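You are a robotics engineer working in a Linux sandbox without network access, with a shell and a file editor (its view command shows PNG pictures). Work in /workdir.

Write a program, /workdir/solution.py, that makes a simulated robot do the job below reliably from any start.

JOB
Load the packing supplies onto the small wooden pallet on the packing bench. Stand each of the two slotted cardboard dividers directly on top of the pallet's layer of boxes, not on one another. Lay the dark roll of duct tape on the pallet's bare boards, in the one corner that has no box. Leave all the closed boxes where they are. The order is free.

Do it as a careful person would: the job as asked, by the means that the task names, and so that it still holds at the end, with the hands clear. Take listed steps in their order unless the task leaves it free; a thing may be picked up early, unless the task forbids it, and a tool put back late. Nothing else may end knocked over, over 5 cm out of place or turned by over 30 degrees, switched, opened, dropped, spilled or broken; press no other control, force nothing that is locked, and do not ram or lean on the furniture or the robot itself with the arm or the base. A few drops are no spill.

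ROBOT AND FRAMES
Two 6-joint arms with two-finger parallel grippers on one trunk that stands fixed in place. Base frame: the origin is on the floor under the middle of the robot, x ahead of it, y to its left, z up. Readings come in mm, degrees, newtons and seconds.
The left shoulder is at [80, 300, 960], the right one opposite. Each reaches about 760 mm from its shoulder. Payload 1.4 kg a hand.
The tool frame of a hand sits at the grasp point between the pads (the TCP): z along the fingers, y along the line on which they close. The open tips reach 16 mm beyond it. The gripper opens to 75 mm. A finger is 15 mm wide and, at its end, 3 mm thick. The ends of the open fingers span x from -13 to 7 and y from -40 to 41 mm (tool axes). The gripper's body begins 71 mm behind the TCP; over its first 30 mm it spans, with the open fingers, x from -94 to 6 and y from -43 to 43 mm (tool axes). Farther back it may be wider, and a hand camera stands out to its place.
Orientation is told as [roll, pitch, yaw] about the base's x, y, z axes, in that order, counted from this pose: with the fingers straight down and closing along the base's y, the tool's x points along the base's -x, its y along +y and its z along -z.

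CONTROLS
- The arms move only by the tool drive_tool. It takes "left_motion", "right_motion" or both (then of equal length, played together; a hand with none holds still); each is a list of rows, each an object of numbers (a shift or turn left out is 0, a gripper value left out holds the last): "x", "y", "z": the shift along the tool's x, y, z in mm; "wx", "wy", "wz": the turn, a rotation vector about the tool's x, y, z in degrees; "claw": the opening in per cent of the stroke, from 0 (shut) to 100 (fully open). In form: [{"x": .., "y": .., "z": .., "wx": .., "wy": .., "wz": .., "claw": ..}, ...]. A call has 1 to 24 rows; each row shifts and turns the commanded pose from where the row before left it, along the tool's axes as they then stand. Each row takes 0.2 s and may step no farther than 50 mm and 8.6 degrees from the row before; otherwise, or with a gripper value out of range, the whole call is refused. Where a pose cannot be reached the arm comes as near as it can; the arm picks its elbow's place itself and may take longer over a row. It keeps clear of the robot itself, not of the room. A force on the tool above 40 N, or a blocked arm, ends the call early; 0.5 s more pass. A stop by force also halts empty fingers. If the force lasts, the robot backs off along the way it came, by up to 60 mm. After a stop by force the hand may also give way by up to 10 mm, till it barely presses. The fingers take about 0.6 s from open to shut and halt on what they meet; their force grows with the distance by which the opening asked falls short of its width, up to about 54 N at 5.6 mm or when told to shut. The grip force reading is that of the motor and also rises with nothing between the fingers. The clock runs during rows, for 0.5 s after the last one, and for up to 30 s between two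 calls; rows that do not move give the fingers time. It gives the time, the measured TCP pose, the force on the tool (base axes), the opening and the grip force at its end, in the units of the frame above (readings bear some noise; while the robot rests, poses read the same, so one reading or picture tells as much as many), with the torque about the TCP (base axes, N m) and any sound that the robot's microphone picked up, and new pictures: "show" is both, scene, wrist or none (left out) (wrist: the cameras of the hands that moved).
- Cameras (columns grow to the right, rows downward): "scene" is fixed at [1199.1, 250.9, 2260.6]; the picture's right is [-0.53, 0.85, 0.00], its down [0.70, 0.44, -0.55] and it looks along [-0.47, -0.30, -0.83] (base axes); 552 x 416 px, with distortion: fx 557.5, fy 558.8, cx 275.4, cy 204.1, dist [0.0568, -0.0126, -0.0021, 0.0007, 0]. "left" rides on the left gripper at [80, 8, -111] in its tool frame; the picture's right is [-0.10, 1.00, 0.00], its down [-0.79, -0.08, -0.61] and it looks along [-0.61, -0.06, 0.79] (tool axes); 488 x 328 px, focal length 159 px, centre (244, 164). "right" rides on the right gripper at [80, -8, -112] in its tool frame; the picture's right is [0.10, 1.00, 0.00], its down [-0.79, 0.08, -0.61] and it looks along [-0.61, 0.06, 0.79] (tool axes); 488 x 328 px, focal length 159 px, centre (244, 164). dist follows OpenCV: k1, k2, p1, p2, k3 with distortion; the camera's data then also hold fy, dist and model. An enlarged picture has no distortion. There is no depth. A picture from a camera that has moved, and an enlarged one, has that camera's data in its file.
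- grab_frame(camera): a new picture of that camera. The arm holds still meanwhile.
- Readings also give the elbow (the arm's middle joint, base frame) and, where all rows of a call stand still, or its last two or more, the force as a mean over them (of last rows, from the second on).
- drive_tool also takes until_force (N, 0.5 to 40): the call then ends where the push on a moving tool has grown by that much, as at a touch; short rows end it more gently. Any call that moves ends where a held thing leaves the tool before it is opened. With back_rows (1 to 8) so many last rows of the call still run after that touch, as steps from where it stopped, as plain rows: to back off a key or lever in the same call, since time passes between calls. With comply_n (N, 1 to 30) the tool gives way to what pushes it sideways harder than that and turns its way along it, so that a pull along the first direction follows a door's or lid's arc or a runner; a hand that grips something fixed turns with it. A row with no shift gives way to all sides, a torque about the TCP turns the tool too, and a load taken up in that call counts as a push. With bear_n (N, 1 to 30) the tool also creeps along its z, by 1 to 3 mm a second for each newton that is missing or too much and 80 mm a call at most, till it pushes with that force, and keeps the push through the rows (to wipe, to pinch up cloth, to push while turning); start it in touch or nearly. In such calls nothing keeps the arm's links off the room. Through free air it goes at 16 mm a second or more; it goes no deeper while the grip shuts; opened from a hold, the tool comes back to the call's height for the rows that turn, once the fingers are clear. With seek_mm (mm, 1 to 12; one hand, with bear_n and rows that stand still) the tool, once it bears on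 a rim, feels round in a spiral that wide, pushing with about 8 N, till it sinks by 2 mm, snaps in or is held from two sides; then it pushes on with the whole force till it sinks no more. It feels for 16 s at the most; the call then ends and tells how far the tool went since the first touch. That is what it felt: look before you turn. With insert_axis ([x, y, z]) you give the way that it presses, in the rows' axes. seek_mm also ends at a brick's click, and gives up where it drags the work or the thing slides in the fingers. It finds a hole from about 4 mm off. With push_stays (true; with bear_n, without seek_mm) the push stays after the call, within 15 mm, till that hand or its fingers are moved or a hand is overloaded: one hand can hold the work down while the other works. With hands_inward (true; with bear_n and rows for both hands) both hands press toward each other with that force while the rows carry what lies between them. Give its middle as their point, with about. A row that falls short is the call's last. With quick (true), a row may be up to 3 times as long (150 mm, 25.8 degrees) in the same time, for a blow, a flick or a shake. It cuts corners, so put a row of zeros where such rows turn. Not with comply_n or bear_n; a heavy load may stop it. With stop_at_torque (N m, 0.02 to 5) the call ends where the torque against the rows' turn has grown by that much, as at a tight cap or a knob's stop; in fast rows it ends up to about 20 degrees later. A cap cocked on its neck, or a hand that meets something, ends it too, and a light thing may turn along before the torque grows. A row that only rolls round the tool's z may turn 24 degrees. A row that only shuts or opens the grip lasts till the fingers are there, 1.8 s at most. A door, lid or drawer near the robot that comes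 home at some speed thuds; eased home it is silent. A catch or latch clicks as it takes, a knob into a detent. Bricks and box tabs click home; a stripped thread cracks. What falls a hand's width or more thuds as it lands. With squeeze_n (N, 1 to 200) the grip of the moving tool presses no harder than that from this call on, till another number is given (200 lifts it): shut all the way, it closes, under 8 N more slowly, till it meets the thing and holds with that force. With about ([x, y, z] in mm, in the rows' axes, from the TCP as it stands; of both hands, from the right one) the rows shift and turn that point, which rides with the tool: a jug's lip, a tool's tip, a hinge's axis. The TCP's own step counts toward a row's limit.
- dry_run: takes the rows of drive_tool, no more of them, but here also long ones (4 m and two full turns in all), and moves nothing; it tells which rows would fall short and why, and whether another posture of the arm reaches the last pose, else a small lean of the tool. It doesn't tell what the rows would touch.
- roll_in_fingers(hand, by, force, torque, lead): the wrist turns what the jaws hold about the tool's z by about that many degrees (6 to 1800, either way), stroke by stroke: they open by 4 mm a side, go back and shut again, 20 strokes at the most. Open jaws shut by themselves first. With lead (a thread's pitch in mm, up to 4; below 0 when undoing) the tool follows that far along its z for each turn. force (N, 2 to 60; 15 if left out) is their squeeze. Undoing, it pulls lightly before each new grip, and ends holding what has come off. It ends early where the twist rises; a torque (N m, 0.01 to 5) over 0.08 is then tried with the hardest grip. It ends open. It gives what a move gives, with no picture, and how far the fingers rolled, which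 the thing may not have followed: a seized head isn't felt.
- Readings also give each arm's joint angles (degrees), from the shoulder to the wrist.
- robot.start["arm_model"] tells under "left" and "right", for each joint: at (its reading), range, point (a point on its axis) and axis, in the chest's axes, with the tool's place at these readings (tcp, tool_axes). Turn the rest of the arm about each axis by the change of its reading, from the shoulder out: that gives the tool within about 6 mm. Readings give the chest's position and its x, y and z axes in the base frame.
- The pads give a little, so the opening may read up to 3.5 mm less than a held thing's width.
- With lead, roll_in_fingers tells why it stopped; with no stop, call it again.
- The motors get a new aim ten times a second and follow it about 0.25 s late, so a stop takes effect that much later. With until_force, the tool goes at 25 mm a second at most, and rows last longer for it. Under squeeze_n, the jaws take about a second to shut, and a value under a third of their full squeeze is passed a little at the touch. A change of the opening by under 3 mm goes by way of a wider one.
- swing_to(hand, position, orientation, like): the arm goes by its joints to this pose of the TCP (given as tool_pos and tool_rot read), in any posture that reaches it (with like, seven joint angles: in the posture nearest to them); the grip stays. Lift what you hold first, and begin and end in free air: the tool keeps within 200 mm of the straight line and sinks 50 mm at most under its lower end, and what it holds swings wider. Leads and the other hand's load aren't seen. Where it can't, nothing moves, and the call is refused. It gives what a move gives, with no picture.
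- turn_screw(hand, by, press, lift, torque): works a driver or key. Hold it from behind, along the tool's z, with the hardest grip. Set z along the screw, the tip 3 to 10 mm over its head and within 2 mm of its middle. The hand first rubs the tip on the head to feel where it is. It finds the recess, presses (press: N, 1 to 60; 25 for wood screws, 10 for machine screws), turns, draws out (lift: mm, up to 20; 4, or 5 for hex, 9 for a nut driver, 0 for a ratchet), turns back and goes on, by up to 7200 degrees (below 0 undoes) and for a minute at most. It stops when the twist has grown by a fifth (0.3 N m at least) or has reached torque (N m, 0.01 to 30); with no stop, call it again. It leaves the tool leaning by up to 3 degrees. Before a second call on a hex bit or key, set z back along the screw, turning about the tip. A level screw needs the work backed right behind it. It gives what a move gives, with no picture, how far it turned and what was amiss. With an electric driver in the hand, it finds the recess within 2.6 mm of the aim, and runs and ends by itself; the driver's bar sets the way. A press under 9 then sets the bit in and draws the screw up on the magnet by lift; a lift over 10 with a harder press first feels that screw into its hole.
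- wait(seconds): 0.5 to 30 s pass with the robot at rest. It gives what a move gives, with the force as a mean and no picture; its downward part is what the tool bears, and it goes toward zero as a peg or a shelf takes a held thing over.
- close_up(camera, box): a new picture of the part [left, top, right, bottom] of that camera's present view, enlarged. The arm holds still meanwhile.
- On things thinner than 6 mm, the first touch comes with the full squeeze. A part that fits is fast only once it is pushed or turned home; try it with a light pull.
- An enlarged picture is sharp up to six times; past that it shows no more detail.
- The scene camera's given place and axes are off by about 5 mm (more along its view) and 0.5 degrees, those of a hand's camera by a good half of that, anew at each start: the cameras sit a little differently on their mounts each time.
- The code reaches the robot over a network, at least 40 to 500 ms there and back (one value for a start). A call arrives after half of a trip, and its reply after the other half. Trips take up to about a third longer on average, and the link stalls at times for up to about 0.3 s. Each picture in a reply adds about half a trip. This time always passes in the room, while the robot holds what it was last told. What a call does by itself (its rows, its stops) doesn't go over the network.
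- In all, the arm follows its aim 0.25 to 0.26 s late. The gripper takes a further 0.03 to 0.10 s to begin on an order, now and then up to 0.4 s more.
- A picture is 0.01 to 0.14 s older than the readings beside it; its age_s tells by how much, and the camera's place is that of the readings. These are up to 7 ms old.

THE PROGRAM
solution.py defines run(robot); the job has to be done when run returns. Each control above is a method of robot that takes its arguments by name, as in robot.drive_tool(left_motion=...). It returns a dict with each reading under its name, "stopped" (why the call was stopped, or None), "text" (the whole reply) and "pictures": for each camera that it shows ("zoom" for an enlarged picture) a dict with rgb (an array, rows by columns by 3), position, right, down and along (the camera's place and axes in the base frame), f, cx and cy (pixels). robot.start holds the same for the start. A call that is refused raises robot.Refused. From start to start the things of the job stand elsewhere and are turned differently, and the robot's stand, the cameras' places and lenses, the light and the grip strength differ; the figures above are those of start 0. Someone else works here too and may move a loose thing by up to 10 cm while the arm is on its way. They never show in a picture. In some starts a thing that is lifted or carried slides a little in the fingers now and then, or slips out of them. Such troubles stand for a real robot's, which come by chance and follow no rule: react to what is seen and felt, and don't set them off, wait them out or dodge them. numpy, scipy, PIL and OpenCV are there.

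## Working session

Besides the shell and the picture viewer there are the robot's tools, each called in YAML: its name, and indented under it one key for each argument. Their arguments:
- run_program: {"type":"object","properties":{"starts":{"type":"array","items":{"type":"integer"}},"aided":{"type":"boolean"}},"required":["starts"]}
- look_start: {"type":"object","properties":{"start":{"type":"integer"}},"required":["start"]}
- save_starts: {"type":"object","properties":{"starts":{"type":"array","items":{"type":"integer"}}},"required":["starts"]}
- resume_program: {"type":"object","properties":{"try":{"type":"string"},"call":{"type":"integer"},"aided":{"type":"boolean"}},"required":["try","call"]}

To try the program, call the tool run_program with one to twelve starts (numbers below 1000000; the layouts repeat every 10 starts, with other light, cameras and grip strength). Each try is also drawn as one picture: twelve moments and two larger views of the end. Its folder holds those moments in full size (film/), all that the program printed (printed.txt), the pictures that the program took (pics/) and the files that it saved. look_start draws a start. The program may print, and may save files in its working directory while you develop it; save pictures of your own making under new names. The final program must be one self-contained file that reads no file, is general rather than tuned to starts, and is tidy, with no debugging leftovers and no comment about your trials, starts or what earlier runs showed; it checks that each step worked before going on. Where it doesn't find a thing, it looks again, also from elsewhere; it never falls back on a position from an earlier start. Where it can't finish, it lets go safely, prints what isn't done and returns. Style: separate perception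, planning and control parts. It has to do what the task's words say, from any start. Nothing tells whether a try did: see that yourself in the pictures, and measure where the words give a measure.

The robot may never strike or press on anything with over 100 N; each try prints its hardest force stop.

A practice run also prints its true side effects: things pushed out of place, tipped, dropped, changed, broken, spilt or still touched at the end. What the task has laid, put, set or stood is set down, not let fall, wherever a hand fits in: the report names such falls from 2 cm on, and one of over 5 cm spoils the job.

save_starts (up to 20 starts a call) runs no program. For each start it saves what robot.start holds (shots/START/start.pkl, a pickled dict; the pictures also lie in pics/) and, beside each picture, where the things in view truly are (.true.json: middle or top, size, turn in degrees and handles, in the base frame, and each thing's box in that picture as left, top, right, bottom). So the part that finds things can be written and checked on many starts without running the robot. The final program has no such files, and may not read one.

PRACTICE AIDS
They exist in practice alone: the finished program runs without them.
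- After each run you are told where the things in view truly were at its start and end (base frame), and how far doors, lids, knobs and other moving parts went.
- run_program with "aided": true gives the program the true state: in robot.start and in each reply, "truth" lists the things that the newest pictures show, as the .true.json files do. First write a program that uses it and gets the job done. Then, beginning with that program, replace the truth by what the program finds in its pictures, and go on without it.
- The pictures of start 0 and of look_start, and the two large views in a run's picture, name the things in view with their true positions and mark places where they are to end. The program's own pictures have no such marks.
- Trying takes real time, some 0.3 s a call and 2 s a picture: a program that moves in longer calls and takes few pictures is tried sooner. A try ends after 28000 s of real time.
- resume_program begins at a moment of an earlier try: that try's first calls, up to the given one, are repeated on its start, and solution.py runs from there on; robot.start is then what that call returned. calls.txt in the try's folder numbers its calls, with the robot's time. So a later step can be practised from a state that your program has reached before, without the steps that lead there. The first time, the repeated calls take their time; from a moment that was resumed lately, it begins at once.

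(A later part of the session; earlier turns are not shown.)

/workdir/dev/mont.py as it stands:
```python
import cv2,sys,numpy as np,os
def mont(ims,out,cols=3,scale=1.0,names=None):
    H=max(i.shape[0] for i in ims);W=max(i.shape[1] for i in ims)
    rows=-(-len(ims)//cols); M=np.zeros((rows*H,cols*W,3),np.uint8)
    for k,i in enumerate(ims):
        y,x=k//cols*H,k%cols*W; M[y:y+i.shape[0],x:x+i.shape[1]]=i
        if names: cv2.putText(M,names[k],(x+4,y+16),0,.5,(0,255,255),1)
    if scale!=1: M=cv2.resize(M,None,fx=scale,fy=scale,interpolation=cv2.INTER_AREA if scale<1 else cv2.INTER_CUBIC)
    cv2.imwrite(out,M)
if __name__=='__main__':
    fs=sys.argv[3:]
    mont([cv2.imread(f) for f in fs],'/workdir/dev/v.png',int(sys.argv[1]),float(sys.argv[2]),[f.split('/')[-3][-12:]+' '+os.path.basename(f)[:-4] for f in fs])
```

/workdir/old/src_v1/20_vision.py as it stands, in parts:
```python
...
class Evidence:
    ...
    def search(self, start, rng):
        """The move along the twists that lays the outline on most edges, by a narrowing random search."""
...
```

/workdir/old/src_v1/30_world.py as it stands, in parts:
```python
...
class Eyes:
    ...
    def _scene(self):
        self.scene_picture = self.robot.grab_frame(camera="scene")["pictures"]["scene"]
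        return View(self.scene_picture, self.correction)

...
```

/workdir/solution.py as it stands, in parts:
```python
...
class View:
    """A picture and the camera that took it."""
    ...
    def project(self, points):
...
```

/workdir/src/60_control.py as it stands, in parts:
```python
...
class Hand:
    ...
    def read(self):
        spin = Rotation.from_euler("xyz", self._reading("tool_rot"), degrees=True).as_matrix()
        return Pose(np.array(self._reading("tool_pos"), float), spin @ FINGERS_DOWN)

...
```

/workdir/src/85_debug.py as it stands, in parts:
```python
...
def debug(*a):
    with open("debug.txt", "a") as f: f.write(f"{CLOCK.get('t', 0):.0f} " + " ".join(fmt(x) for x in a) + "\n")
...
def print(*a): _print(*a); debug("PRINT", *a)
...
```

```bash
cd /workdir && grep -n "" runs/038_start165/debug.txt | cut -c1-210 | grep -v "new way\|route" | sed -n '1,22p'; echo ...; grep -n "" runs/038_start165/debug.txt | cut -c1-210 | grep -v "new way\|route" | grep -A3 "plan tape" | head -30; grep "learn\|sight" runs/038_start165/debug.txt | cut -c1-170 | head -60
```

```text
5:14 layer (-1, 1) <[ 662.8 -297.  1084.1] yaw -0.4 tilt 0.0 s 0.91 n 110>
6:14 pallet [ 661.8 -299.  1081.4] -0.34 (-1, 1)
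9:26 sight 0 layer <[ 649.4 -293.6 1031.3] yaw -0.0 tilt 4.3 s 0.87 n 92> moved [-12.4   5.4 -50.1] tcp in thing [-314.    -1.6  224.4]
10:26 measure 1 layer <[ 661.8 -298.7 1081.7] yaw -0.3 tilt 0.1 s 0.92 n 110> moved [0.  0.3 0.3]
11:26 learn right [-1.1 -4.2 -0.3 -4.8  0.4 27.9] 1.95 [ 0.  -0.9 -1.  -2.3 -0.8 -0.8]
14:33 pallet [ 666.5 -302.1 1070.8] -0.34 (-1, 1)
17:39 sight 2 layer <[ 653.5 -309.5 1122.7] yaw -0.9 tilt 4.3 s 0.42 n 110> moved [-13.   -7.4  51.9] tcp in thing [-383.1  387.3  197.2]
20:43 sight 3 layer <[ 655.7 -306.7 1124.5] yaw -0.7 tilt 4.2 s 0.37 n 110> moved [-10.8  -4.6  53.7] tcp in thing [-411.1  410.6  201.7]
23:50 pallet [ 666.5 -302.1 1070.8] -0.34 (-1, 1)
24:50 rough divider <[ 578.5  178.  1010.5] yaw -0.5 tilt 0.0 s 0.78 n 69> <[560.  174.1 978.1] yaw -0.1 tilt 0.0 s 0.58 n 69> <[ 609.6  183.4 1064.6] yaw -0.9 tilt 0.0 s 0.38 n 69> <[451.3 113.4 862.6] yaw -92
25:50 measure 4 divider <[ 579.6  178.1 1012.7] yaw -0.3 tilt 0.1 s 0.87 n 69> moved [1.1 0.  2.1]
26:50 measure 5 divider <[ 579.5  178.1 1011.4] yaw -0.3 tilt 0.2 s 0.86 n 69> moved [19.6  4.  33.3]
27:50 measure 6 divider <[ 616.1  135.1 1000.2] yaw -90.3 tilt 1.3 s 0.50 n 65> moved [17.1  4.6 25.7]
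28:50 rough tape <[785.2 196.9 970.2] yaw 0.0 tilt 0.0 s 0.73 n 68> <[754.5 181.6 862.1] yaw 0.0 tilt 0.0 s 0.25 n 69> <[ 814.   213.7 1072.6] yaw 0.0 tilt 0.0 s 0.23 n 68> <[ 837.6 -415.7 1070.6] yaw 0.0 tilt 
29:50 measure 7 tape <[784.7 196.8 970.7] yaw -0.0 tilt 0.5 s 0.76 n 77> moved [-0.5 -0.2  0.5]
30:50 survey divider True [ 579.6  178.1 1012.7] -0; divider True [579.6 178.1 862.7] -0; tape True [784.7 196.8 970.7] -0;
31:50 plan divider [ 579.6  178.1 1012.7] right [-29. -41. 120.] pitch 95.00 [ 665.7 -442.1 1070.8] -0.34
34:73 sight 8 divider <[ 589.5  178.5 1023.8] yaw -0.0 tilt 1.5 s 0.83 n 38> moved [ 9.9  0.4 11.1] tcp in thing [-174.   -35.8  138.2]
35:73 learn right [-1.4  0.6 -0.3 -8.6  3.9 -8.2] 1.08 [ 0.9 -0.6 -0.6 -1.6 -1.5 -1. ]
36:73 plan divider [ 581.5  178.9 1013.7] right [-29. -41. 120.] pitch 95.00 [ 665.7 -442.1 1070.8] -0.34
39:78 sight 9 divider <[ 583.7  176.1 1014.3] yaw -0.1 tilt 0.3 s 0.82 n 36> moved [ 2.2 -2.9  0.6] tcp in thing [-169.2  -37.1  146.2]
40:78 learn right [-0.  -0.1  0.2 -2.5  2.4 -1. ] 0.37 [ 1.1 -0.5 -0.6 -2.  -1.4 -1.2]
...
135:297 plan tape [784.8 196.8 970.9] left [-19.6   2.8  51.7] pitch 76.00 None None
138:310 sight 45 tape <[775.1 196.7 991.8] yaw -0.2 tilt 4.1 s 0.87 n 67> moved [-9.8 -0.1 20.9] tcp in thing [-74.4   8.6 133.9]
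139:310 measure 46 tape <[784.8 196.8 971. ] yaw 0.0 tilt 0.5 s 0.76 n 77> moved [-0.   0.   0.1]
140:310 learn left [  0.3   4.5   0.2  20.1  -0.9 -14.6] 5.04 [ 0.2  1.6 -0.8  3.2 -0.  -0.3]
--
148:321 plan tape [783.4 197.  968.8] left [-29.7   4.2  54.1] pitch 74.00 None None
151:333 sight 50 tape <[776.  196.4 992. ] yaw -0.3 tilt 4.0 s 0.86 n 69> moved [-7.4 -0.5 23.1] tcp in thing [-82.4  11.8 136.5]
152:333 measure 51 tape <[784.8 196.8 970.9] yaw 0.0 tilt 0.6 s 0.75 n 77> moved [ 1.3 -0.1  2. ]
153:333 learn left [  0.6   5.6   0.3  20.4  -1.3 -14.7] 5.90 [ 0.1  1.7 -0.9  4.1  0.1 -0.2]
--
161:345 plan tape [784.9 196.9 971. ] left [ -7.9 -44.3  51.5] pitch 82.00 [529.7 -96.3 960.8] -30.34
164:357 sight 55 tape <[773.2 197.5 991.3] yaw 1.5 tilt 4.2 s 0.88 n 62> moved [-11.7   0.7  20.2] tcp in thing [-60.  -25.4 132.4]
165:357 measure 56 tape <[784.8 196.8 970.9] yaw 0.0 tilt 0.5 s 0.76 n 77> moved [-0.  -0.  -0.1]
166:357 learn left [  0.5   4.7  -1.5  21.7  -0.2 -15.3] 5.28 [ 0.4  1.6 -1.   3.6 -0.7 -0.2]
--
174:368 plan tape [784.9 196.8 971. ] left [ -7.9 -44.3  51.5] pitch 82.00 [529.7 -96.3 960.8] -30.34
177:381 sight 60 tape <[773.1 197.5 991.2] yaw 1.5 tilt 4.3 s 0.86 n 61> moved [-11.8   0.6  20.2] tcp in thing [-59.1 -26.3 133.3]
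178:381 measure 61 tape <[784.8 196.8 970.8] yaw 0.0 tilt 0.5 s 0.76 n 77> moved [-0.1 -0.  -0.2]
179:381 learn left [  0.4   4.7  -1.5  21.9   0.  -15.2] 5.33 [ 0.4  1.6 -1.   3.7 -0.7 -0.3]
--
187:392 plan tape [783.2 196.9 968.5] left [ -8.  -44.3  51.5] pitch 82.00 [529.7 -96.3 960.8] -30.34
190:405 sight 65 tape <[773.4 197.6 991.3] yaw 1.7 tilt 4.3 s 0.86 n 62> moved [-9.8  0.6 22.8] tcp in thing [-57.4 -24.1 133.5]
191:405 measure 66 tape <[784.7 196.8 970.8] yaw 0.0 tilt 0.6 s 0.76 n 77> moved [ 1.5 -0.1  2.3]
192:405 learn left [  0.9   6.   -1.6  23.   -0.9 -16.9] 6.27 [ 0.3  1.6 -1.2  5.1 -0.6 -0.1]
--
200:417 plan tape [784.8 196.8 970.8] left [ -7.9 -44.3  51.5] pitch 82.00 [529.7 -96.3 960.8] -30.34
203:430 sight 70 tape <[773.  197.5 991.2] yaw 1.5 tilt 4.2 s 0.88 n 62> moved [-11.7   0.7  20.3] tcp in thing [-58.8 -24.8 132.9]
204:430 measure 71 tape <[784.9 196.8 971. ] yaw 0.0 tilt 0.5 s 0.76 n 77> moved [ 0.1 -0.   0.1]
205:430 learn left [  0.5   4.7  -1.5  21.9  -0.2 -15.3] 5.35 [ 0.4  1.6 -1.   3.7 -0.7 -0.2]
--
26 sight 0 layer <[ 649.4 -293.6 1031.3] yaw -0.0 tilt 4.3 s 0.87 n 92> moved [-12.4   5.4 -50.1] tcp in thing [-314.    -1.6  224.4]
26 learn right [-1.1 -4.2 -0.3 -4.8  0.4 27.9] 1.95 [ 0.  -0.9 -1.  -2.3 -0.8 -0.8]
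39 sight 2 layer <[ 653.5 -309.5 1122.7] yaw -0.9 tilt 4.3 s 0.42 n 110> moved [-13.   -7.4  51.9] tcp in thing [-383.1  387.3  197.2]
43 sight 3 layer <[ 655.7 -306.7 1124.5] yaw -0.7 tilt 4.2 s 0.37 n 110> moved [-10.8  -4.6  53.7] tcp in thing [-411.1  410.6  201.7]
73 sight 8 divider <[ 589.5  178.5 1023.8] yaw -0.0 tilt 1.5 s 0.83 n 38> moved [ 9.9  0.4 11.1] tcp in thing [-174.   -35.8  138.2]
73 learn right [-1.4  0.6 -0.3 -8.6  3.9 -8.2] 1.08 [ 0.9 -0.6 -0.6 -1.6 -1.5 -1. ]
78 sight 9 divider <[ 583.7  176.1 1014.3] yaw -0.1 tilt 0.3 s 0.82 n 36> moved [ 2.2 -2.9  0.6] tcp in thing [-169.2  -37.1  146.2]
78 learn right [-0.  -0.1  0.2 -2.5  2.4 -1. ] 0.37 [ 1.1 -0.5 -0.6 -2.  -1.4 -1.2]
84 sight 10 divider <[ 581.1  179.7 1013.7] yaw 0.5 tilt 0.4 s 0.77 n 40> moved [-0.8  0.6 -0.4] tcp in thing [-114.1  -41.6  118.3]
84 learn right [ 0.1 -0.2 -0.2  0.1 -0.3 -0.2] 0.28 [ 1.1 -0.4 -0.5 -2.5 -1.5 -1.5]
92 sight 11 divider <[ 583.   180.7 1015.3] yaw 0.1 tilt 0.3 s 0.74 n 27> moved [1.2 1.4 0.7] tcp in thing [-28.1 -43.  118.8]
92 learn right [ 0.1  0.5  0.2  0.1 -1.7 -0.6] 0.57 [ 1.  -0.6 -0.5 -1.5 -1.5 -0.8]
103 sight 12 divider <[ 578.5  180.6 1037.8] yaw -0.2 tilt 2.4 s 0.83 n 24> moved [-7.2 -2.9 -4.3] tcp in thing [-27.9 -41.7 121.1]
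114 sight 13 divider <[ 657.5 -440.8 1110. ] yaw -0.3 tilt 4.7 s 0.89 n 24> moved [-7.7 -0.1 -7.2] tcp in thing [-28.7 -41.4 126.7]
114 learn right [ -0.8  -0.4   0.  -14.8  -8.6   0.3] 3.75 [-0.7 -2.4  1.5 -1.5  0.4 -1.4]
120 sight 15 divider <[ 664.9 -442.4 1108.5] yaw -0.6 tilt 2.4 s 0.88 n 24> moved [-0.2  0.1 -0.4] tcp in thing [-28.6 -42.  126.9]
120 learn right [ 0.  -0.4  0.  -1.3  0.1 -1.1] 0.87 [-0.8 -2.7  2.2 -2.2  0.5 -1.3]
125 sight 17 divider <[ 660.5 -443.2 1097.1] yaw -1.0 tilt 4.4 s 0.89 n 24> moved [0.  0.2 0.3] tcp in thing [-28.5 -41.9 126.5]
125 learn right [ 0.  -0.2 -0.1 -0.8 -0.7 -0.5] 0.42 [-0.9 -2.8  2.5 -2.4  0.5 -1.2]
166 sight 22 divider <[590.7 168.8 866.8] yaw 0.3 tilt 0.8 s 0.84 n 36> moved [12.1 -9.2  4.2] tcp in thing [-180.8  -33.7  144.3]
166 learn right [  0.6   0.1  -0.4 -12.    9.1  -4.1] 1.56 [ 0.4 -2.4  2.5 -2.7 -0.3 -0.6]
171 sight 23 divider <[582.3 175.8 863.5] yaw 0.7 tilt 0.7 s 0.78 n 36> moved [ 2.2 -2.7 -0.2] tcp in thing [-170.3  -37.5  146.1]
171 learn right [-0.2 -0.1  0.2 -2.3  2.7  0. ] 0.35 [ 0.7 -2.4  2.5 -2.8 -0.1 -1. ]
177 sight 24 divider <[570.2 194.7 841.3] yaw 3.8 tilt 1.6 s 0.45 n 35> moved [-10.1  16.4 -22.4] tcp in thing [-109.3  -56.   136.9]
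215 sight 31 divider <[620.2 224.9 867. ] yaw 2.3 tilt 0.6 s 0.74 n 36> moved [-1.8  4.9  4.1] tcp in thing [-166.   -42.5  146.2]
215 learn right [ 0.4  0.4 -1.5  1.7 -1.8 -3.3] 0.71 [ 0.5 -2.2  2.5 -2.5 -1.  -0.2]
220 sight 32 divider <[623.1 219.6 862.9] yaw 1.3 tilt 0.4 s 0.78 n 37> moved [ 1.8 -0.8 -0.4] tcp in thing [-167.   -39.4  144.8]
220 learn right [-0.5  0.   0.1 -1.7  1.8  0.9] 0.29 [ 0.7 -2.3  2.4 -2.3 -0.9 -0.5]
226 sight 33 divider <[622.5 221.1 863.1] yaw 1.5 tilt 0.6 s 0.79 n 40> moved [1.1 0.8 0.1] tcp in thing [-116.   -41.8  119.7]
226 learn right [-0.3 -0.3  0.  -1.7 -0.3 -0.5] 0.44 [ 0.8 -2.2  2.5 -2.8 -1.  -1.1]
233 sight 34 divider <[624.2 223.3 866.4] yaw 1.1 tilt 0.6 s 0.71 n 28> moved [2.3 2.4 3. ] tcp in thing [-41.9 -43.  115.4]
233 learn right [-0.1 -0.2  0.4 -2.3 -2.4 -3. ] 0.80 [ 0.9 -2.   2.8 -3.5 -1.1 -1.4]
245 sight 35 divider <[631.5 222.4 898.4] yaw 0.8 tilt 2.4 s 0.81 n 26> moved [-0.2 -3.1  0.9] tcp in thing [-42.4 -41.6 114. ]
256 sight 36 divider <[ 724.9 -194.8 1112.8] yaw 14.1 tilt 1.5 s 0.80 n 25> moved [-2.4 -0.9 -2.8] tcp in thing [-41.9 -41.  115.8]
256 learn right [-0.2  0.1 -0.2 -5.4 -7.2  4.5] 1.40 [ 0.1 -3.   3.  -2.4 -0.5 -1.6]
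263 sight 38 divider <[ 726.2 -192.  1106.8] yaw 14.2 tilt 1.1 s 0.81 n 26> moved [-0.2 -0.3 -0.2] tcp in thing [-42.2 -41.1 115.5]
263 learn right [ 0.1 -0.2  0.  -0.6 -1.3 -0.4] 0.56 [-0.  -3.1  3.3 -2.8 -0.3 -1.5]
269 sight 40 divider <[ 721.9 -193.5 1093.1] yaw 13.4 tilt 3.1 s 0.77 n 25> moved [ 0.1  0.7 -0.5] tcp in thing [-41.8 -41.3 115.9]
269 learn right [ 0.   0.  -0.1 -0.2 -0.4 -0.1] 0.09 [-0.1 -3.2  3.4 -2.7 -0.4 -1.5]
310 sight 45 tape <[775.1 196.7 991.8] yaw -0.2 tilt 4.1 s 0.87 n 67> moved [-9.8 -0.1 20.9] tcp in thing [-74.4   8.6 133.9]
310 learn left [  0.3   4.5   0.2  20.1  -0.9 -14.6] 5.04 [ 0.2  1.6 -0.8  3.2 -0.  -0.3]
333 sight 50 tape <[776.  196.4 992. ] yaw -0.3 tilt 4.0 s 0.86 n 69> moved [-7.4 -0.5 23.1] tcp in thing [-82.4  11.8 136.5]
333 learn left [  0.6   5.6   0.3  20.4  -1.3 -14.7] 5.90 [ 0.1  1.7 -0.9  4.1  0.1 -0.2]
357 sight 55 tape <[773.2 197.5 991.3] yaw 1.5 tilt 4.2 s 0.88 n 62> moved [-11.7   0.7  20.2] tcp in thing [-60.  -25.4 132.4]
357 learn left [  0.5   4.7  -1.5  21.7  -0.2 -15.3] 5.28 [ 0.4  1.6 -1.   3.6 -0.7 -0.2]
381 sight 60 tape <[773.1 197.5 991.2] yaw 1.5 tilt 4.3 s 0.86 n 61> moved [-11.8   0.6  20.2] tcp in thing [-59.1 -26.3 133.3]
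381 learn left [  0.4   4.7  -1.5  21.9   0.  -15.2] 5.33 [ 0.4  1.6 -1.   3.7 -0.7 -0.3]
405 sight 65 tape <[773.4 197.6 991.3] yaw 1.7 tilt 4.3 s 0.86 n 62> moved [-9.8  0.6 22.8] tcp in thing [-57.4 -24.1 133.5]
405 learn left [  0.9   6.   -1.6  23.   -0.9 -16.9] 6.27 [ 0.3  1.6 -1.2  5.1 -0.6 -0.1]
430 sight 70 tape <[773.  197.5 991.2] yaw 1.5 tilt 4.2 s 0.88 n 62> moved [-11.7   0.7  20.3] tcp in thing [-58.8 -24.8 132.9]
430 learn left [  0.5   4.7  -1.5  21.9  -0.2 -15.3] 5.35 [ 0.4  1.6 -1.   3.7 -0.7 -0.2]
454 sight 75 tape <[772.9 197.6 990.9] yaw 1.5 tilt 4.2 s 0.86 n 60> moved [-12.    0.8  20. ] tcp in thing [-58.1 -23.7 134. ]
454 learn left [  0.5   4.7  -1.4  22.1  -0.4 -15.2] 5.32 [ 0.4  1.6 -1.   3.6 -0.6 -0.2]
479 sight 80 tape <[773.3 197.8 991. ] yaw 1.7 tilt 4.2 s 0.88 n 62> moved [-10.2   0.9  22.1] tcp in thing [-57.9 -24.3 132.2]
479 learn left [  0.8   5.7  -1.7  22.5  -0.9 -16.4] 6.02 [ 0.3  1.6 -1.1  4.7 -0.7 -0.1]
```

```bash
cd /workdir && python3 - <<'EOF'
import glob,re,numpy as np
rows=[]
for f in sorted(glob.glob('runs/0[23][0-9]_*/debug.txt')):
    if int(f[5:8])<24: continue
    L=open(f).read().split('\n'); last=None
    for l in L:
        if ' sight ' in l: last=l
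        m=re.search(r'learn (\w+) \[(.*?)\] ([\d.]+)',l)
        if m and float(m[3])>3.2: rows.append((float(m[3]),f[5:17],l[:70],(last or '')[:95]))
for r in sorted(rows,reverse=True)[:45]:
    if '165' not in r[1]: print(r)
EOF
awk '$1>100 && $1<140' runs/038_start165/moves.txt | cut -c1-125
```

```text
(7.47, '031_start135', '211 learn right [  0.4   0.6   1.  -19.3 -11.   -3. ] 7.47 [ 1.4 -3.2 ', '211 sight 30 divider <[ 714.3 -179.8 1108.9] yaw -15.6 tilt 2.2 s 0.79 n 24> moved [-4.   1.1 -')
(6.79, '031_start135', '139 learn right [  1.3   0.5  -0.1 -25.9 -14.7  -8.3] 6.79 [-1.3 -3.2 ', '139 sight 18 divider <[ 652.  -440.9 1100.2] yaw -1.0 tilt 4.0 s 0.87 n 22> moved [-0.5 -0.3  0')
(6.75, '031_start135', '133 learn right [  1.2   0.6  -0.1 -25.9 -13.5  -8.3] 6.75 [-1.2 -3.3 ', '133 sight 16 divider <[ 651.7 -440.7 1103.1] yaw -0.1 tilt 3.4 s 0.87 n 22> moved [-4.7 -0.  -4')
(6.5, '031_start135', '220 learn right [  0.3   1.1   0.7 -18.8 -11.1  -2. ] 6.50 [ 1.4 -3.1 ', '220 sight 34 divider <[ 714.7 -179.2 1086.9] yaw -15.1 tilt 2.4 s 0.78 n 24> moved [-0.2  0.2 -')
(6.26, '031_start135', '215 learn right [  0.2   1.3   0.5 -18.1 -12.8  -1.8] 6.26 [ 1.2 -3.1 ', '215 sight 32 divider <[ 720.9 -178.3 1098.3] yaw -14.8 tilt 0.4 s 0.78 n 24> moved [1.4 1.2 0.1')
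(4.35, '032_start145', '141 learn right [  0.7   0.2   0.3 -18.5 -11.3  -1.7] 4.35 [-0.8 -2.9 ', '141 sight 18 divider <[ 662.5 -440.3 1119.7] yaw 0.1 tilt 0.6 s 0.88 n 24> moved [-0.3 -0.9  0.')
(4.18, '031_start132', '175 learn right [ 0.9  2.5  0.8  0.6 10.2  0.5] 4.18 [ 0.3  3.  -3.2  ', '175 sight 28 divider <[ 657.7 -140.1 1114.7] yaw 14.7 tilt 3.2 s 0.83 n 24> moved [-8.7 -2.1 -6')
(4.02, '031_start140', '369 learn left [-1.1 -1.3  0.6 -6.9  3.3  0.1] 4.02 [-1.  -1.2  2.6 -2', '369 sight 61 tape <[ 485.5 -102.4 1018. ] yaw -28.7 tilt 7.2 s 0.82 n 31> moved [11.6 -7.3 -1.4')
(3.93, '032_start147', '36 learn left [ 3.5 -5.9 -1.6 -1.  -0.7 14.3] 3.93 [-1.6 -0.2 -1.  -0.', '36 sight 2 layer <[ 590.5 -252.  1044. ] yaw 1.4 tilt 6.9 s 0.82 n 110> moved [-12.8  -3.8 -27.')
(3.88, '029_start127', '33 learn left [ 3.4 -6.  -1.5 -3.3  2.6 14.9] 3.88 [-1.5 -0.6 -1.2 -0.', '33 sight 2 layer <[ 595.6 -253.5 1042.3] yaw 1.5 tilt 6.9 s 0.78 n 110> moved [-11.9  -7.6 -29.')
(3.85, '031_start135', '445 learn right [ -0.    0.5   0.7 -17.1  -2.9   0.8] 3.85 [ 1.9 -2.7 ', '445 sight 67 tape <[ 519.7  -96.9 1019.4] yaw -65.3 tilt 4.1 s 0.69 n 64> moved [ 2.9 -2.5  0.7')
(3.81, '029_start127', '208 learn left [ -0.2   1.2   1.1 -10.2  -1.5  -7.8] 3.81 [-1.6 -2.3  ', '208 sight 37 divider <[ 652.7  -70.8 1109. ] yaw -30.1 tilt 0.6 s 0.82 n 26> moved [ 1.6  0.2 -')
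(3.81, '026_start108', '281 learn left [ 0.  -0.9  0.3 -6.6  5.5 -6.9] 3.81 [-0.2 -1.4  2.6 -0', '281 sight 43 tape <[ 419.1  -91.7 1013.3] yaw -40.8 tilt 1.4 s 0.84 n 29> moved [-0.5 -1.6 -0.7')
(3.66, '028_start117', '31 learn left [ 3.3 -6.1 -1.7  1.4 -1.3 13.5] 3.66 [-1.5 -0.1 -0.9 -1.', '31 sight 2 layer <[ 590.4 -248.4 1044. ] yaw 1.6 tilt 6.9 s 0.81 n 110> moved [-15.5  -2.3 -28.')
(3.62, '031_start132', '210 learn left [ -0.3  -0.1   3.  -13.7  13.2  -9.5] 3.62 [-1.1 -1.4  ', '210 sight 37 tape <[746.7 218.  975. ] yaw -3.0 tilt 0.3 s 0.82 n 76> moved [ 14.1 -17.3   9.3]')
(3.59, '029_start125', '105 learn right [  0.1  -0.    0.2 -14.4  -7.2  -1.3] 3.59 [-0.8 -2.2 ', '105 sight 13 divider <[ 664.7 -441.8 1112.7] yaw -0.2 tilt 0.6 s 0.86 n 24> moved [0.1 0.7 0.3]')
(3.57, '031_start137', '36 learn left [ 3.5 -5.8 -1.5  3.4 -3.7 10.3] 3.57 [-1.5  0.1 -0.5 -1.', '36 sight 2 layer <[ 590.  -249.7 1046.7] yaw 1.4 tilt 6.7 s 0.82 n 110> moved [-17.   -1.1 -23.')
(3.55, '031_start135', '56 learn left [ 2.9  2.7  0.  12.5 -3.8 -6.8] 3.55 [ 0.7  2.   0.2  1.', '56 sight 2 layer <[ 660.  -308.1 1116.1] yaw -0.3 tilt 4.0 s 0.60 n 110> moved [-4.5 -5.7 45. ]')
(3.46, '026_start107', '37 learn left [ 3.7 -5.6 -2.1 -3.   0.4  7. ] 3.46 [-1.6 -0.5 -0.5 -0.', '37 sight 1 layer <[ 594.4 -250.1 1047.5] yaw 1.5 tilt 6.7 s 0.76 n 110> moved [ -6.5  -2.7 -17.')
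(3.32, '031_start132', '298 learn left [  0.9   0.1  -1.5 -11.    1.3  -5.9] 3.32 [-1.3 -2.6  ', '298 sight 55 tape <[ 465.5  -43.3 1024.8] yaw -4.6 tilt 3.8 s 0.84 n 58> moved [ 1.8 -3.4  1.1]')
(3.27, '028_start117', '179 learn right [ 0.2  1.2 -0.6  2.3  9.   0.8] 3.27 [ 0.6  2.  -1.   ', '179 sight 27 divider <[ 669.  -131.5 1118.2] yaw 15.7 tilt 0.8 s 0.84 n 25> moved [-4.1 -0.2 -1')
(3.23, '026_start102', '107 learn right [ 0.5 -0.  -0.2 14.4  7.4  0. ] 3.23 [ 0.6  3.3 -0.7  ', '107 sight 12 divider <[ 598.1 -383.8 1111.3] yaw -0.3 tilt 4.3 s 0.87 n 25> moved [-9.3 -0.3 -5')
101.3 right n4 true [ 553.7  137.4 1147.6] aim [ 552.6  139.9 1149.4] op 0.7 ff 53.8 F [-7.5, -9.7, -2.6] q [52.5, 49.93, 49.
102.6 right n2 true [ 555.5  139.8 1160.2] aim [ 555.3  141.2 1158.2] op 0.7 ff 53.6 F [-4.2, -7.1, -2.1] q [52.49, 52.89, 39
106.2 right n3 true [ 579.6  122.1 1194.2] aim [ 577.5  120.1 1202.1] op 0.7 ff 54.5 F [8.0, 10.5, 2.8] q [45.74, 44.26, 45.4
108.2 right n6 true [ 602.     4.1 1249.6] aim [ 598.     1.  1256.9] op 0.7 ff 54.4 F [6.0, 4.1, 3.1] q [30.41, 27.0, 61.12,
112.0 right n15 true [ 653.3 -376.2 1254.3] aim [ 647.6 -374.2 1266.6] op 0.7 ff 54.0 F [8.0, -1.2, 4.3] q [-13.95, 23.28, 64
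113.9 right n5 true [ 639.1 -482.3 1238.8] aim [ 640.6 -484.  1238.4] op 0.7 ff 53.8 F [-1.7, 1.5, -0.3] q [-25.02, 24.59, 68
118.6 right n2 true [ 632.8 -485.3 1238.9] aim [ 631.8 -483.8 1244.5] op 0.7 ff 53.7 F [-1.8, 0.5, -0.8] q [-23.05, 24.61, 68
120.1 right n3 true [ 641.2 -483.9 1236.6] aim [ 642.8 -485.6 1235.8] op 0.7 ff 54.8 F [-3.6, 1.7, -0.8] q [-23.38, 26.37, 69
125.0 right n2 true [ 641.  -484.  1225.9] aim [ 640.8 -481.3 1230. ] op 0.7 ff 54.2 F [0.6, -1.2, 0.4] q [-23.06, 26.34, 69.
129.8 right n2 true [ 640.9 -482.9 1217.1] aim [ 640.6 -481.7 1221.7] op 0.7 ff 53.9 F [-0.2, -1.1, 0.1] q [-22.68, 26.3, 69.
131.1 right n2 true [ 642.  -482.6 1208.3] aim [ 639.3 -483.5 1216.3] op 0.7 ff 53.6 F [3.3, 0.0, 1.2] q [-23.09, 26.13, 75.3
132.1 right n1 true [ 642.  -482.7 1205.5] aim [ 639.3 -483.5 1213.3] op 0.7 ff 53.5 F [4.6, -1.0, 2.1] q [-23.14, 26.13, 76.
133.1 right n1 true [ 642.2 -483.  1203.1] aim [ 639.3 -483.5 1210.3] op 0.7 ff 54.0 F [5.7, -2.1, 1.5] q [-23.16, 26.19, 76.
134.2 right n1 true [ 642.  -482.9 1200.5] aim [ 639.3 -483.5 1207.3] op 0.7 ff 53.9 F [4.9, -1.4, 2.5] q [-23.16, 26.13, 77.
135.2 right n1 true [ 641.9 -482.9 1199. ] aim [ 639.3 -483.5 1204.3] op 0.7 ff 54.7 F [4.9, -2.3, 2.9] q [-23.13, 26.05, 78.
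136.4 right n2 true [ 641.8 -483.2 1198.1] aim [ 639.3 -483.5 1201.3] op 0.7 ff 53.6 F [4.3, -1.4, 1.9] q [-23.19, 26.09, 78.
137.7 right n2 true [ 641.8 -482.9 1197.4] aim [ 639.3 -483.5 1198.3] op 0.7 ff 54.0 F [5.1, -0.6, 1.4] q [-23.16, 26.08, 79.
138.9 right n2 true [ 641.7 -482.8 1196.9] aim [ 639.3 -483.5 1195.3] op 0.7 ff 54.4 F [4.6, -0.9, 2.6] q [-23.15, 26.05, 79.
```

```bash
cd /workdir && awk '$1>244 && $1<292' runs/038_start165/moves.txt | cut -c1-125; grep -n "def follow" -A24 src/30_world.py; cat dev/sub.py
```

```text
244.9 right n2 true [ 585.1  181.  1010.5] aim [ 584.2  181.3 1014.9] op 0.7 ff 54.8 F [-5.1, -6.6, 0.2] q [52.6, 74.59, 33.6
248.4 right n2 true [ 565.6  176.1 1035.9] aim [ 565.6  174.  1050.3] op 0.7 ff 53.6 F [4.3, 6.5, -2.0] q [51.14, 56.47, 60.3
250.6 right n7 true [ 570.9  113.5 1189.7] aim [ 568.   109.4 1206.5] op 0.7 ff 54.1 F [6.2, 6.7, 0.9] q [43.11, 37.09, 57.84
252.7 right n6 true [ 609.2    1.3 1262.6] aim [ 603.5   -0.9 1278.2] op 0.7 ff 53.7 F [8.7, 5.9, 5.0] q [29.12, 31.29, 49.93
255.1 right n8 true [ 680.9 -176.2 1260.3] aim [ 683.  -174.6 1262. ] op 0.7 ff 53.8 F [-4.6, 0.0, -3.1] q [9.37, 33.61, 46.2
256.5 right n3 true [ 697.2 -244.3 1229.9] aim [ 692.8 -242.9 1244.1] op 0.7 ff 53.8 F [9.4, 1.4, 4.5] q [0.75, 33.04, 54.71,
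262.1 right n6 true [ 697.1 -239.9 1226.4] aim [ 699.8 -237.4 1223. ] op 0.7 ff 54.4 F [0.1, -0.4, 1.8] q [1.67, 33.39, 57.82
263.4 right n2 true [ 697.3 -241.  1223.5] aim [ 696.7 -240.4 1228.2] op 0.7 ff 53.6 F [-1.1, -1.2, -1.2] q [1.84, 33.36, 57.
268.6 right n3 true [ 697.  -241.5 1211.8] aim [ 695.7 -238.9 1215.5] op 0.7 ff 53.8 F [-8.1, -1.1, -5.3] q [2.31, 33.44, 57.
273.3 right n2 true [ 695.9 -240.7 1205. ] aim [ 695.  -238.5 1207.2] op 0.7 ff 53.8 F [1.4, 0.3, 0.6] q [2.64, 33.35, 58.03,
274.8 right n3 true [ 699.1 -240.7 1189.1] aim [ 694.2 -242.4 1204.9] op 0.7 ff 54.0 F [4.4, 1.0, 2.4] q [1.92, 32.88, 65.43,
275.9 right n1 true [ 699.2 -244.  1194.6] aim [ 696.5 -244.3 1207.1] op 0.7 ff 53.7 F [-3.6, 0.9, -1.5] q [1.1, 32.97, 65.41
277.0 right n1 true [ 698.9 -243.8 1197.1] aim [ 696.5 -244.3 1204.1] op 0.7 ff 53.8 F [5.3, 0.7, 1.8] q [1.16, 32.81, 65.68,
278.1 right n1 true [ 699.3 -243.8 1192.7] aim [ 696.5 -244.3 1201.1] op 0.7 ff 54.1 F [4.6, 1.6, 1.9] q [1.16, 32.85, 66.46,
279.1 right n1 true [ 699.2 -243.7 1190.6] aim [ 696.5 -244.3 1198.1] op 0.7 ff 53.7 F [4.2, 0.6, 1.3] q [1.17, 32.76, 67.19,
280.2 right n1 true [ 699.4 -244.1 1187.3] aim [ 696.5 -244.3 1195.1] op 0.7 ff 54.2 F [4.3, 1.2, 1.1] q [1.13, 32.76, 67.96,
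281.3 right n1 true [ 699.5 -244.1 1187. ] aim [ 696.6 -244.3 1192.1] op 0.7 ff 53.9 F [5.2, 1.3, 1.7] q [1.13, 32.73, 68.49,
282.4 right n1 true [ 699.6 -244.2 1186.8] aim [ 696.6 -244.3 1189.1] op 0.7 ff 54.4 F [4.1, 0.3, 2.3] q [1.13, 32.71, 68.99,
283.4 right n1 true [ 699.5 -244.2 1186.8] aim [ 696.6 -244.3 1186.1] op 0.7 ff 54.4 F [5.1, 0.6, 3.9] q [1.13, 32.67, 69.29,
284.6 right n2 true [ 698.2 -244.4 1187.8] aim [ 696.6 -244.3 1183.1] op 0.7 ff 54.2 F [6.7, 1.6, 3.5] q [1.08, 32.32, 70.28,
286.0 right n1 true [ 698.  -244.3 1188.1] aim [ 696.6 -244.3 1183.1] op 50.0 ff 0.1 F [0.5, 0.4, 0.9] q [1.01, 32.32, 70.26,
287.7 right n3 true [ 672.1 -253.  1191.5] aim [ 668.3 -252.6 1196.9] op 50.0 ff 0.1 F [10.1, -0.5, 3.0] q [-0.05, 26.06, 79.
289.2 right n3 true [ 649.2 -257.8 1188.8] aim [ 645.1 -258.6 1194.5] op 50.0 ff 0.1 F [7.8, 0.6, 2.5] q [-0.66, 20.86, 86.63
290.6 right n3 true [ 624.6 -265.2 1188.6] aim [ 621.2 -265.4 1193.5] op 50.0 ff 0.0 F [6.1, 0.8, 2.4] q [-1.71, 15.46, 93.47
222:    def follow(self, hand, thing, solids=(), cover=(), doubt=freedom(5, 5, 1.5, 0.4)):
223-        """Looks at a resting thing from a hand and corrects the poses of both. False if it isn't there.
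224-
225-        The solids may hide the thing from the hand, the cover from the scene camera.
226-        """
227-        doubt = freedom(20, 12, 4, 2) if thing.rough else doubt
228-        self.on[hand].look()
229-        fit = self._sight(hand, thing.shape, thing.pose, np.vstack([hand.doubt(), doubt]), solids)
230-        if not fit.good(0.5):
231-            return False
232-        if fit.pose.distance_to(thing.pose) > 18 and not (thing.rough or self._still_there(thing, cover)):
233-            return False
234-        from_hand = hand.pose.inverse() @ fit.pose
235-        if not hand.learn(fit.pose.twist_to(thing.pose, hand.pose.p), doubt):
236-            return False
237-        thing.pose, thing.rough = hand.pose @ from_hand, False
238-        return True
239-
240-    def in_fingers(self, hand, shape, held, solids):
241-        """How a thing lies in the fingers now: its pose in the tool frame, or None.
242-
243-        If it has swung so far that it blinds the hand's camera, the scene camera tells the angle.
244-        """
245-        guesses, twists = [hand.pose @ swung(held, angle) for angle in (0, *shape.swings)], freedom(7, 7, 6, 6)
246-        self.on[hand].look()
def sub(f, old, new, n=1):
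    s=open('/workdir/src/'+f).read()
    assert s.count(old)==n, (f, old, s.count(old))
    open('/workdir/src/'+f,'w').write(s.replace(old,new))
```

```bash
cd /workdir && ls runs/038_start165/pics | grep "scene.png\|right.png" | tr '\n' ' '; grep -n "measure.*divider\|plan divider\|survey" runs/031_start135/debug.txt | cut -c1-170 | sed -n 4,30p; python3 - <<'EOF'
import cv2,glob,json,numpy as np
fs=sorted(glob.glob('/workdir/runs/038_start165/pics/*_scene.png'))
j=json.load(open(fs[0][:-3]+'json')); print({k:j[k] for k in j if k!='rgb'})
EOF
```

```text
000_right.png 000_scene.png 010_scene.png 017_right.png 018_scene.png 033_scene.png 046_right.png 051_right.png 057_right.png 064_right.png 071_right.png 079_right.png 080_scene.png 085_right.png 086_scene.png 090_right.png 091_scene.png 113_scene.png 122_right.png 127_right.png 132_right.png 142_scene.png 154_right.png 159_right.png 163_right.png 170_right.png 177_right.png 185_right.png 186_scene.png 191_right.png 192_scene.png 196_right.png 197_scene.png 218_scene.png 227_scene.png 232_scene.png 241_scene.png 246_scene.png 255_scene.png 260_scene.png 269_scene.png 274_scene.png 283_scene.png 288_scene.png 297_scene.png 302_scene.png 311_scene.png 316_scene.png 325_scene.png 330_scene.png 30:64 survey divider True [ 572.3  179.4 1004.8] -1; divider True [572.3 179.4 854.8] -1; tape True [778.6 198.8 962.6] 0;
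31:64 plan divider [ 572.3  179.4 1004.8] right [-29. -41. 120.] pitch 95.00 [ 658.  -440.7 1063.2] -0.31
35:90 measure 10 divider <[ 572.4  179.2 1005.3] yaw -0.5 tilt 0.5 s 0.81 n 67> moved [ 0.1 -0.2  0.5]
37:90 plan divider [ 576.6  182.  1008.2] right [-29. -41. 120.] pitch 95.00 [ 658.  -440.7 1063.2] -0.31
55:133 measure 17 divider <[ 624.5 -451.5 1095.5] yaw -0.2 tilt 4.3 s 0.88 n 50> moved [-27.2 -10.8  -7.6]
60:139 measure 19 divider <[ 625.1 -452.8 1092.6] yaw -1.0 tilt 4.6 s 0.87 n 50> moved [-26.9 -11.9  -7.6]
65:143 measure 21 divider <[ 654.1 -440.8 1084.1] yaw -2.9 tilt 4.7 s 0.24 n 53> moved [-2.5 -2.2 -2.2]
70:160 measure 22 divider <[ 627.9 -453.1 1060.7] yaw -0.6 tilt 0.4 s 0.90 n 53> moved [-26.3 -11.7  -9.1]
71:160 measure 23 divider <[572.  180.1 854.2] yaw -0.4 tilt 0.2 s 0.90 n 67> moved [-0.4  0.7 -0.5]
73:160 survey divider True [ 627.9 -453.1 1060.7] -1; divider True [572.  180.1 854.2] -0; tape True [778.5 198.9 963.1] 0;
74:160 plan divider [572.  180.1 854.2] right [-29. -41. 120.] pitch 90.00 [ 719.4 -181.  1063.2] -15.31
79:173 plan divider [573.  181.3 855.4] right [-29. -41. 120.] pitch 90.00 [ 719.4 -181.  1063.2] -15.31
95:211 measure 31 divider <[ 693.  -189.4 1105.7] yaw -14.7 tilt 3.0 s 0.91 n 51> moved [-21.2  -9.6  -3.2]
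100:215 measure 33 divider <[ 699.8 -190.3 1095.8] yaw -14.3 tilt 1.3 s 0.91 n 52> moved [-21.1 -12.1  -2.6]
105:220 measure 35 divider <[ 693.1 -189.4 1084.4] yaw -14.4 tilt 3.5 s 0.88 n 51> moved [-21.6 -10.2  -2.5]
111:244 measure 36 divider <[ 628.2 -453.9 1060.1] yaw -0.6 tilt 0.3 s 0.89 n 53> moved [ 0.3 -0.8 -0.6]
112:244 measure 37 divider <[ 701.2 -193.2 1062.2] yaw -14.2 tilt 0.3 s 0.89 n 62> moved [-19.5 -13.4  -3.1]
114:244 survey divider True [ 628.2 -453.9 1060.1] -1; divider True [ 701.2 -193.2 1062.2] -14; tape True [778.5 198.9 963.1] 0;
139:323 measure 46 divider <[ 628.2 -454.  1060. ] yaw -0.6 tilt 0.3 s 0.89 n 53> moved [ 0.  -0.1 -0.1]
140:323 measure 47 divider <[ 701.4 -193.3 1062. ] yaw -14.2 tilt 0.2 s 0.88 n 62> moved [ 0.1 -0.1 -0.2]
142:323 survey divider True [ 628.2 -454.  1060. ] -1; divider True [ 701.4 -193.3 1062. ] -14; tape True [732.9 202.5 962.6] -0;
171:389 measure 56 divider <[ 628.2 -453.9 1060.1] yaw -0.6 tilt 0.3 s 0.89 n 53> moved [-0.   0.1  0.1]
172:389 measure 57 divider <[ 701.4 -193.3 1062. ] yaw -14.2 tilt 0.2 s 0.88 n 62> moved [ 0. -0. -0.]
176:389 survey divider True [ 628.2 -453.9 1060.1] -1; divider True [ 701.4 -193.3 1062. ] -14; tape True [497.2 140.2 852.7] -0;
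217:480 measure 73 divider <[ 628.3 -454.  1060. ] yaw -0.6 tilt 0.3 s 0.89 n 53> moved [ 0.  -0.1 -0.1]
218:480 measure 74 divider <[ 701.4 -193.3 1062.1] yaw -14.2 tilt 0.2 s 0.88 n 62> moved [-0.  0.  0.]
220:480 survey divider True [ 628.3 -454.  1060. ] -1; divider True [ 701.4 -193.3 1062.1] -14; tape True [523.8 -94.3 952.8] -65;
{'position': [1010.5, 281.1, 1922.2], 'right': [-0.6959, 0.7181, 0.0], 'down': [0.5876, 0.5695, -0.5747], 'along': [-0.4127, -0.4, -0.8183], 'f': 417.8, 'cx': 275.4, 'cy': 204.1, 'fy': 418.8, 'dist': [0.0568, -0.0126, -0.0021, 0.0007, 0], 'model': 'radial', 'age_s': 0.07}
```

```bash
cd /workdir && python3 - <<'EOF'
import cv2,glob,json,numpy as np,sys
sys.path.insert(0,'dev')
from mont import mont
import solution as S
P='runs/038_start165/pics/'
names=['033','113','142','186','197','218','330']
j=json.load(open(P+'033_scene.json')); j['rgb']=cv2.imread(P+'033_scene.png')
v=S.View(j); c=v.project(np.array([[526,-300,1070.]]))[0].astype(int); print(c)
ims=[cv2.imread(P+n+'_scene.png')[c[1]-55:c[1]+55,c[0]-55:c[0]+55] for n in names]
d=[cv2.convertScaleAbs(cv2.absdiff(i,ims[0]),alpha=4) for i in ims]
mont(ims+d,'dev/v.png',7,2.0,names*2)
EOF
python3 -c "
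import sys; sys.path.insert(0,'/workdir/dev')
import cv2
from mont import mont
P='/workdir/runs/038_start165/pics/'
mont([cv2.imread(P+n) for n in ('090_right.png','196_right.png','198_zoom.png')],'/workdir/dev/m0.png',3,1.0)"
```

```text
[245 156]
```

View /workdir/dev/v.png

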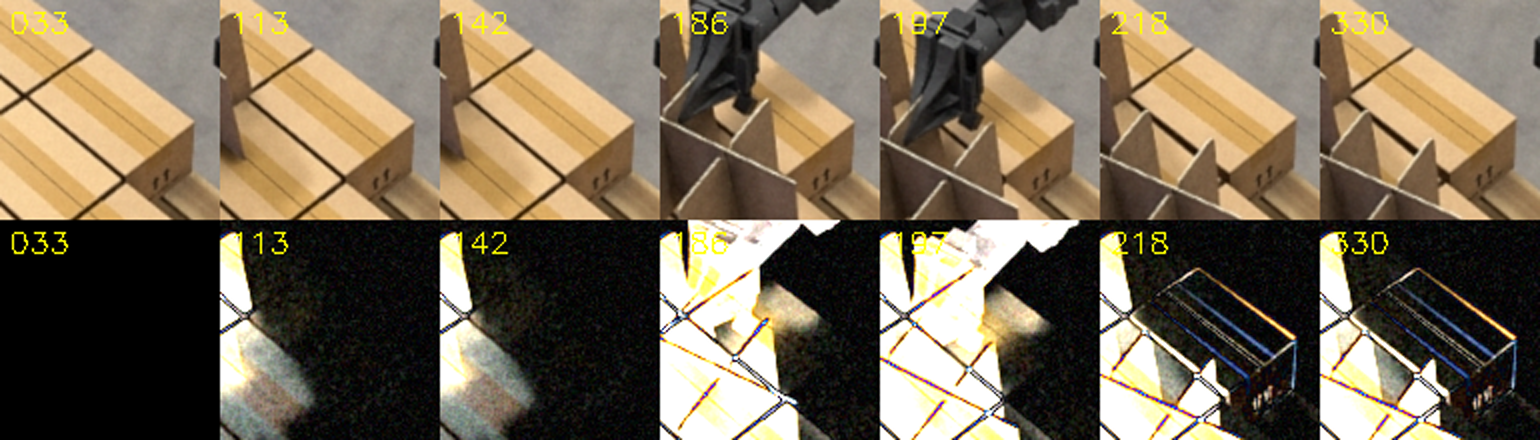

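View /workdir/dev/m0.png

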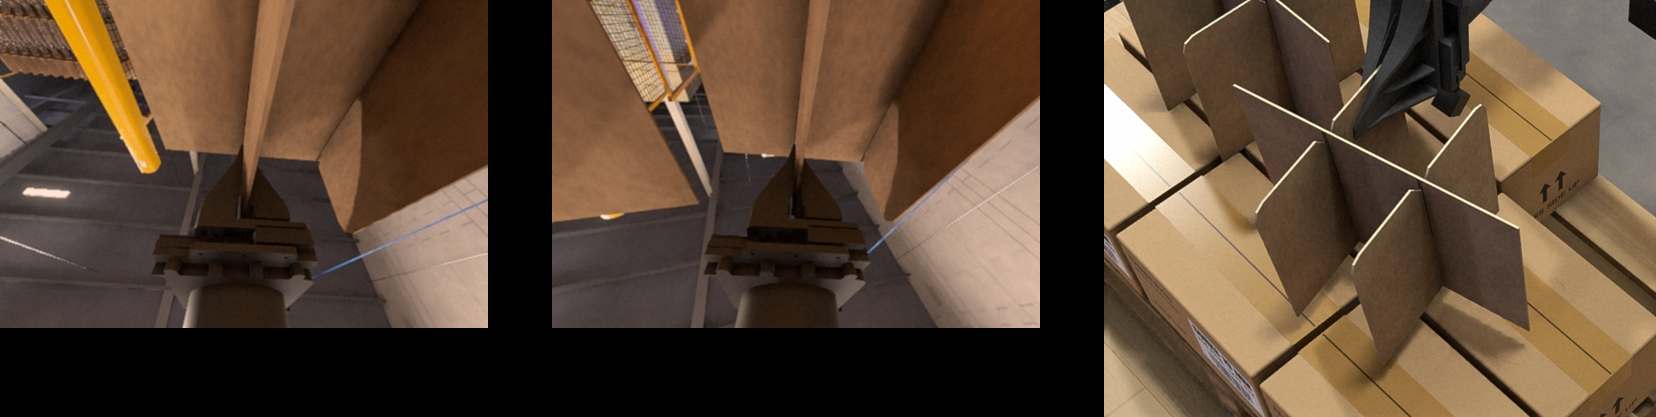

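```bash
cd /workdir && grep -n "def learn" -A10 src/60_control.py | cut -c1-220; grep -n "def locate_load" -A8 src/30_world.py | cut -c1-200; grep -n "def close_in" -A14 src/70_job.py | cut -c1-200;  grep -n "def let_go" -A12 src/70_job.py | cut -c1-200; grep -n "def pick" -A22 src/70_job.py | cut -c1-200; grep -n "class Planner" -A22 src/50_plan.py | cut -c1-200
```

```text
94:    def learn(self, twist, other_doubt):
95-        """Takes the joints' share of a seen error into their offsets. False if it is too large to be theirs."""
96-        shares = np.linalg.lstsq(np.vstack([self.doubt(), other_doubt]).T, twist, rcond=None)[0]
97-        debug("learn", self.side, twist, np.linalg.norm(shares), (self.nominal.zero - self.arm.zero + JOINT_DOUBT * shares[:6]) * self.arm.sign)
98-        if np.linalg.norm(shares) > 4.5:
99-            return False
100-        self.arm.zero = self.arm.zero - JOINT_DOUBT * shares[:6]
101-        return True
102-
103-    def _drive(self, rows):
104-        stopped = self.link.call("drive_tool", **{f"{self.side}_motion": rows})["stopped"]
258:    def locate_load(self, hand, shape, held, solids, trust):
259-        """Finds a held thing with the scene camera and corrects the hand's pose by this share of the error."""
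260-        guess, doubt = hand.pose @ held, freedom(3, 3, 1, 1)
261-        self.scene.look()
262-        fit = self._measure(self.scene, shape, guess, np.vstack([hand.doubt() / 1.5, doubt]), solids, hand.pose.p, 40)
263-        return fit.good(0.5) and hand.learn(trust * guess.twist_to(fit.pose, hand.pose.p), doubt / 2)
264-
265-
92:    def close_in(self, thing, hand, stage):
93-        """Brings a hand to a stage of a grip, and has its camera confirm that it is there."""
94-        for _ in range(3):
95-            hand.reach(thing.pose @ stage.pose, stage.within, stage.stride)
96-            if not self.eyes.follow(hand, thing, self.pallet.boxes(), self.cover(thing)):
97-                raise Setback(f"the {thing.name} is not where it was")
98-            if miss(hand.pose, thing.pose @ stage.pose) < 1.3 * stage.within:
99-                return
100-        if miss(hand.pose, thing.pose @ stage.pose) > 2.5 * stage.within:
101-            raise Setback(f"the {hand.side} hand doesn't get to the {thing.name}")
102-
103-    def approach(self, thing):
104-        """Plans a move and looks at the thing from the hand that is to make it; then plans by that nearer view."""
105-        hands = self.hands
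106-        for _ in range(2):
170:    def let_go(self, hold):
171-        """Opens the fingers and draws them out the way that they came in; farther from a thing that leans on them."""
172-        hand, grip, start = hold.hand, hold.grip, hold.hand.pose
173-        rest = start @ hold.over(ORIGIN).inverse()
174-        hold.thing.pose = Pose.upright(rest.p, rest.yaw)
175-        hand.set_opening(min(grip.opening, 50.0))
176-        for stage in grip.stages[-2:0:-1]:
177-            back = hold.thing.pose.R @ (stage.pose.p - grip.pose.p)
178-            hand.reach(start.shifted(back + unit(back) * hold.swing), 8.0, 30.0)
179-
180-    def deliver(self, hold, place):
181-        """Lifts a gripped thing and sets it down: at its place, else at another, else straight below the hand."""
182-        hand, thing = hold.hand, hold.thing
117:    def pick(self, thing, hand, grip):
118-        """Closes in on a thing stage by stage and grips it; backs out again if that fails."""
119-        passed = [hand.pose]
120-        try:
121-            for stage in grip.stages[1:]:
122-                self.close_in(thing, hand, stage)
123-                passed.append(hand.pose)
124-            debug_grip(self, hand, thing, grip)
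125-            hold = Hold(hand, thing, grip, hand.pose.inverse() @ thing.pose)
126-            hand.set_opening(0)
127-            debug("grip", hand.opening, hand._reading("finger_force"))
128-            if not hand.holds(grip.widths):
129-                raise Setback(f"the fingers missed the {thing.name}")
130-            return hold
131-        except Setback:
132-            hand.set_opening(grip.opening)
133-            for pose in reversed(passed):
134-                hand.reach(pose, 10.0)
135-            raise
136-
137-    def cover(self, thing):
138-        return self.pallet.cover(self.things, thing)
139-
139:class Planner:
140-    """Chooses the hand, the grip and the place for a thing."""
141-
142-    def __init__(self, hands, pallet, things):
143-        self.hands, self.pallet, self.things = hands, pallet, things
144-        self.side = 1.0    # the end of the pallet at which the supplies wait
145-        self.known = 320   # how far from the pallet's middle the bench is known at that end
146-
147-    def note_supplies(self):
148-        """Notes on which side the supplies wait, and the box that the tape lies on."""
149-        waiting = [thing for thing in self.things if thing.seen and not self.pallet.holds(thing)]
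150-        if waiting and not any(thing.tries for thing in self.things):
151-            self.known = 800
152-            self.side = np.sign(sum(self.pallet.pose.local(thing.pose.p)[1] for thing in waiting))
153-        for thing in waiting:
154-            raised = thing.pose.p[2] - self.pallet.bench
155-            if thing.shape is TAPE_SHAPE and abs(raised - BOX[2]) < 25 and not self.pallet.stands:
156-                x, y, _ = BOX / 2 + [15, 50, 0]
157-                self.pallet.stands = [block(Pose(thing.pose.p, self.pallet.pose.R), [-x, -y, -raised], [x, y, 0])]
158-
159-    def solids(self, hand, without=None):
160-        """All that a hand has to keep clear of."""
161-        plate, mast = block(ORIGIN, [-120, -450, 800], [130, 450, 890]), block(ORIGIN, [-50, -30, 800], [10, 30, 2000])
```

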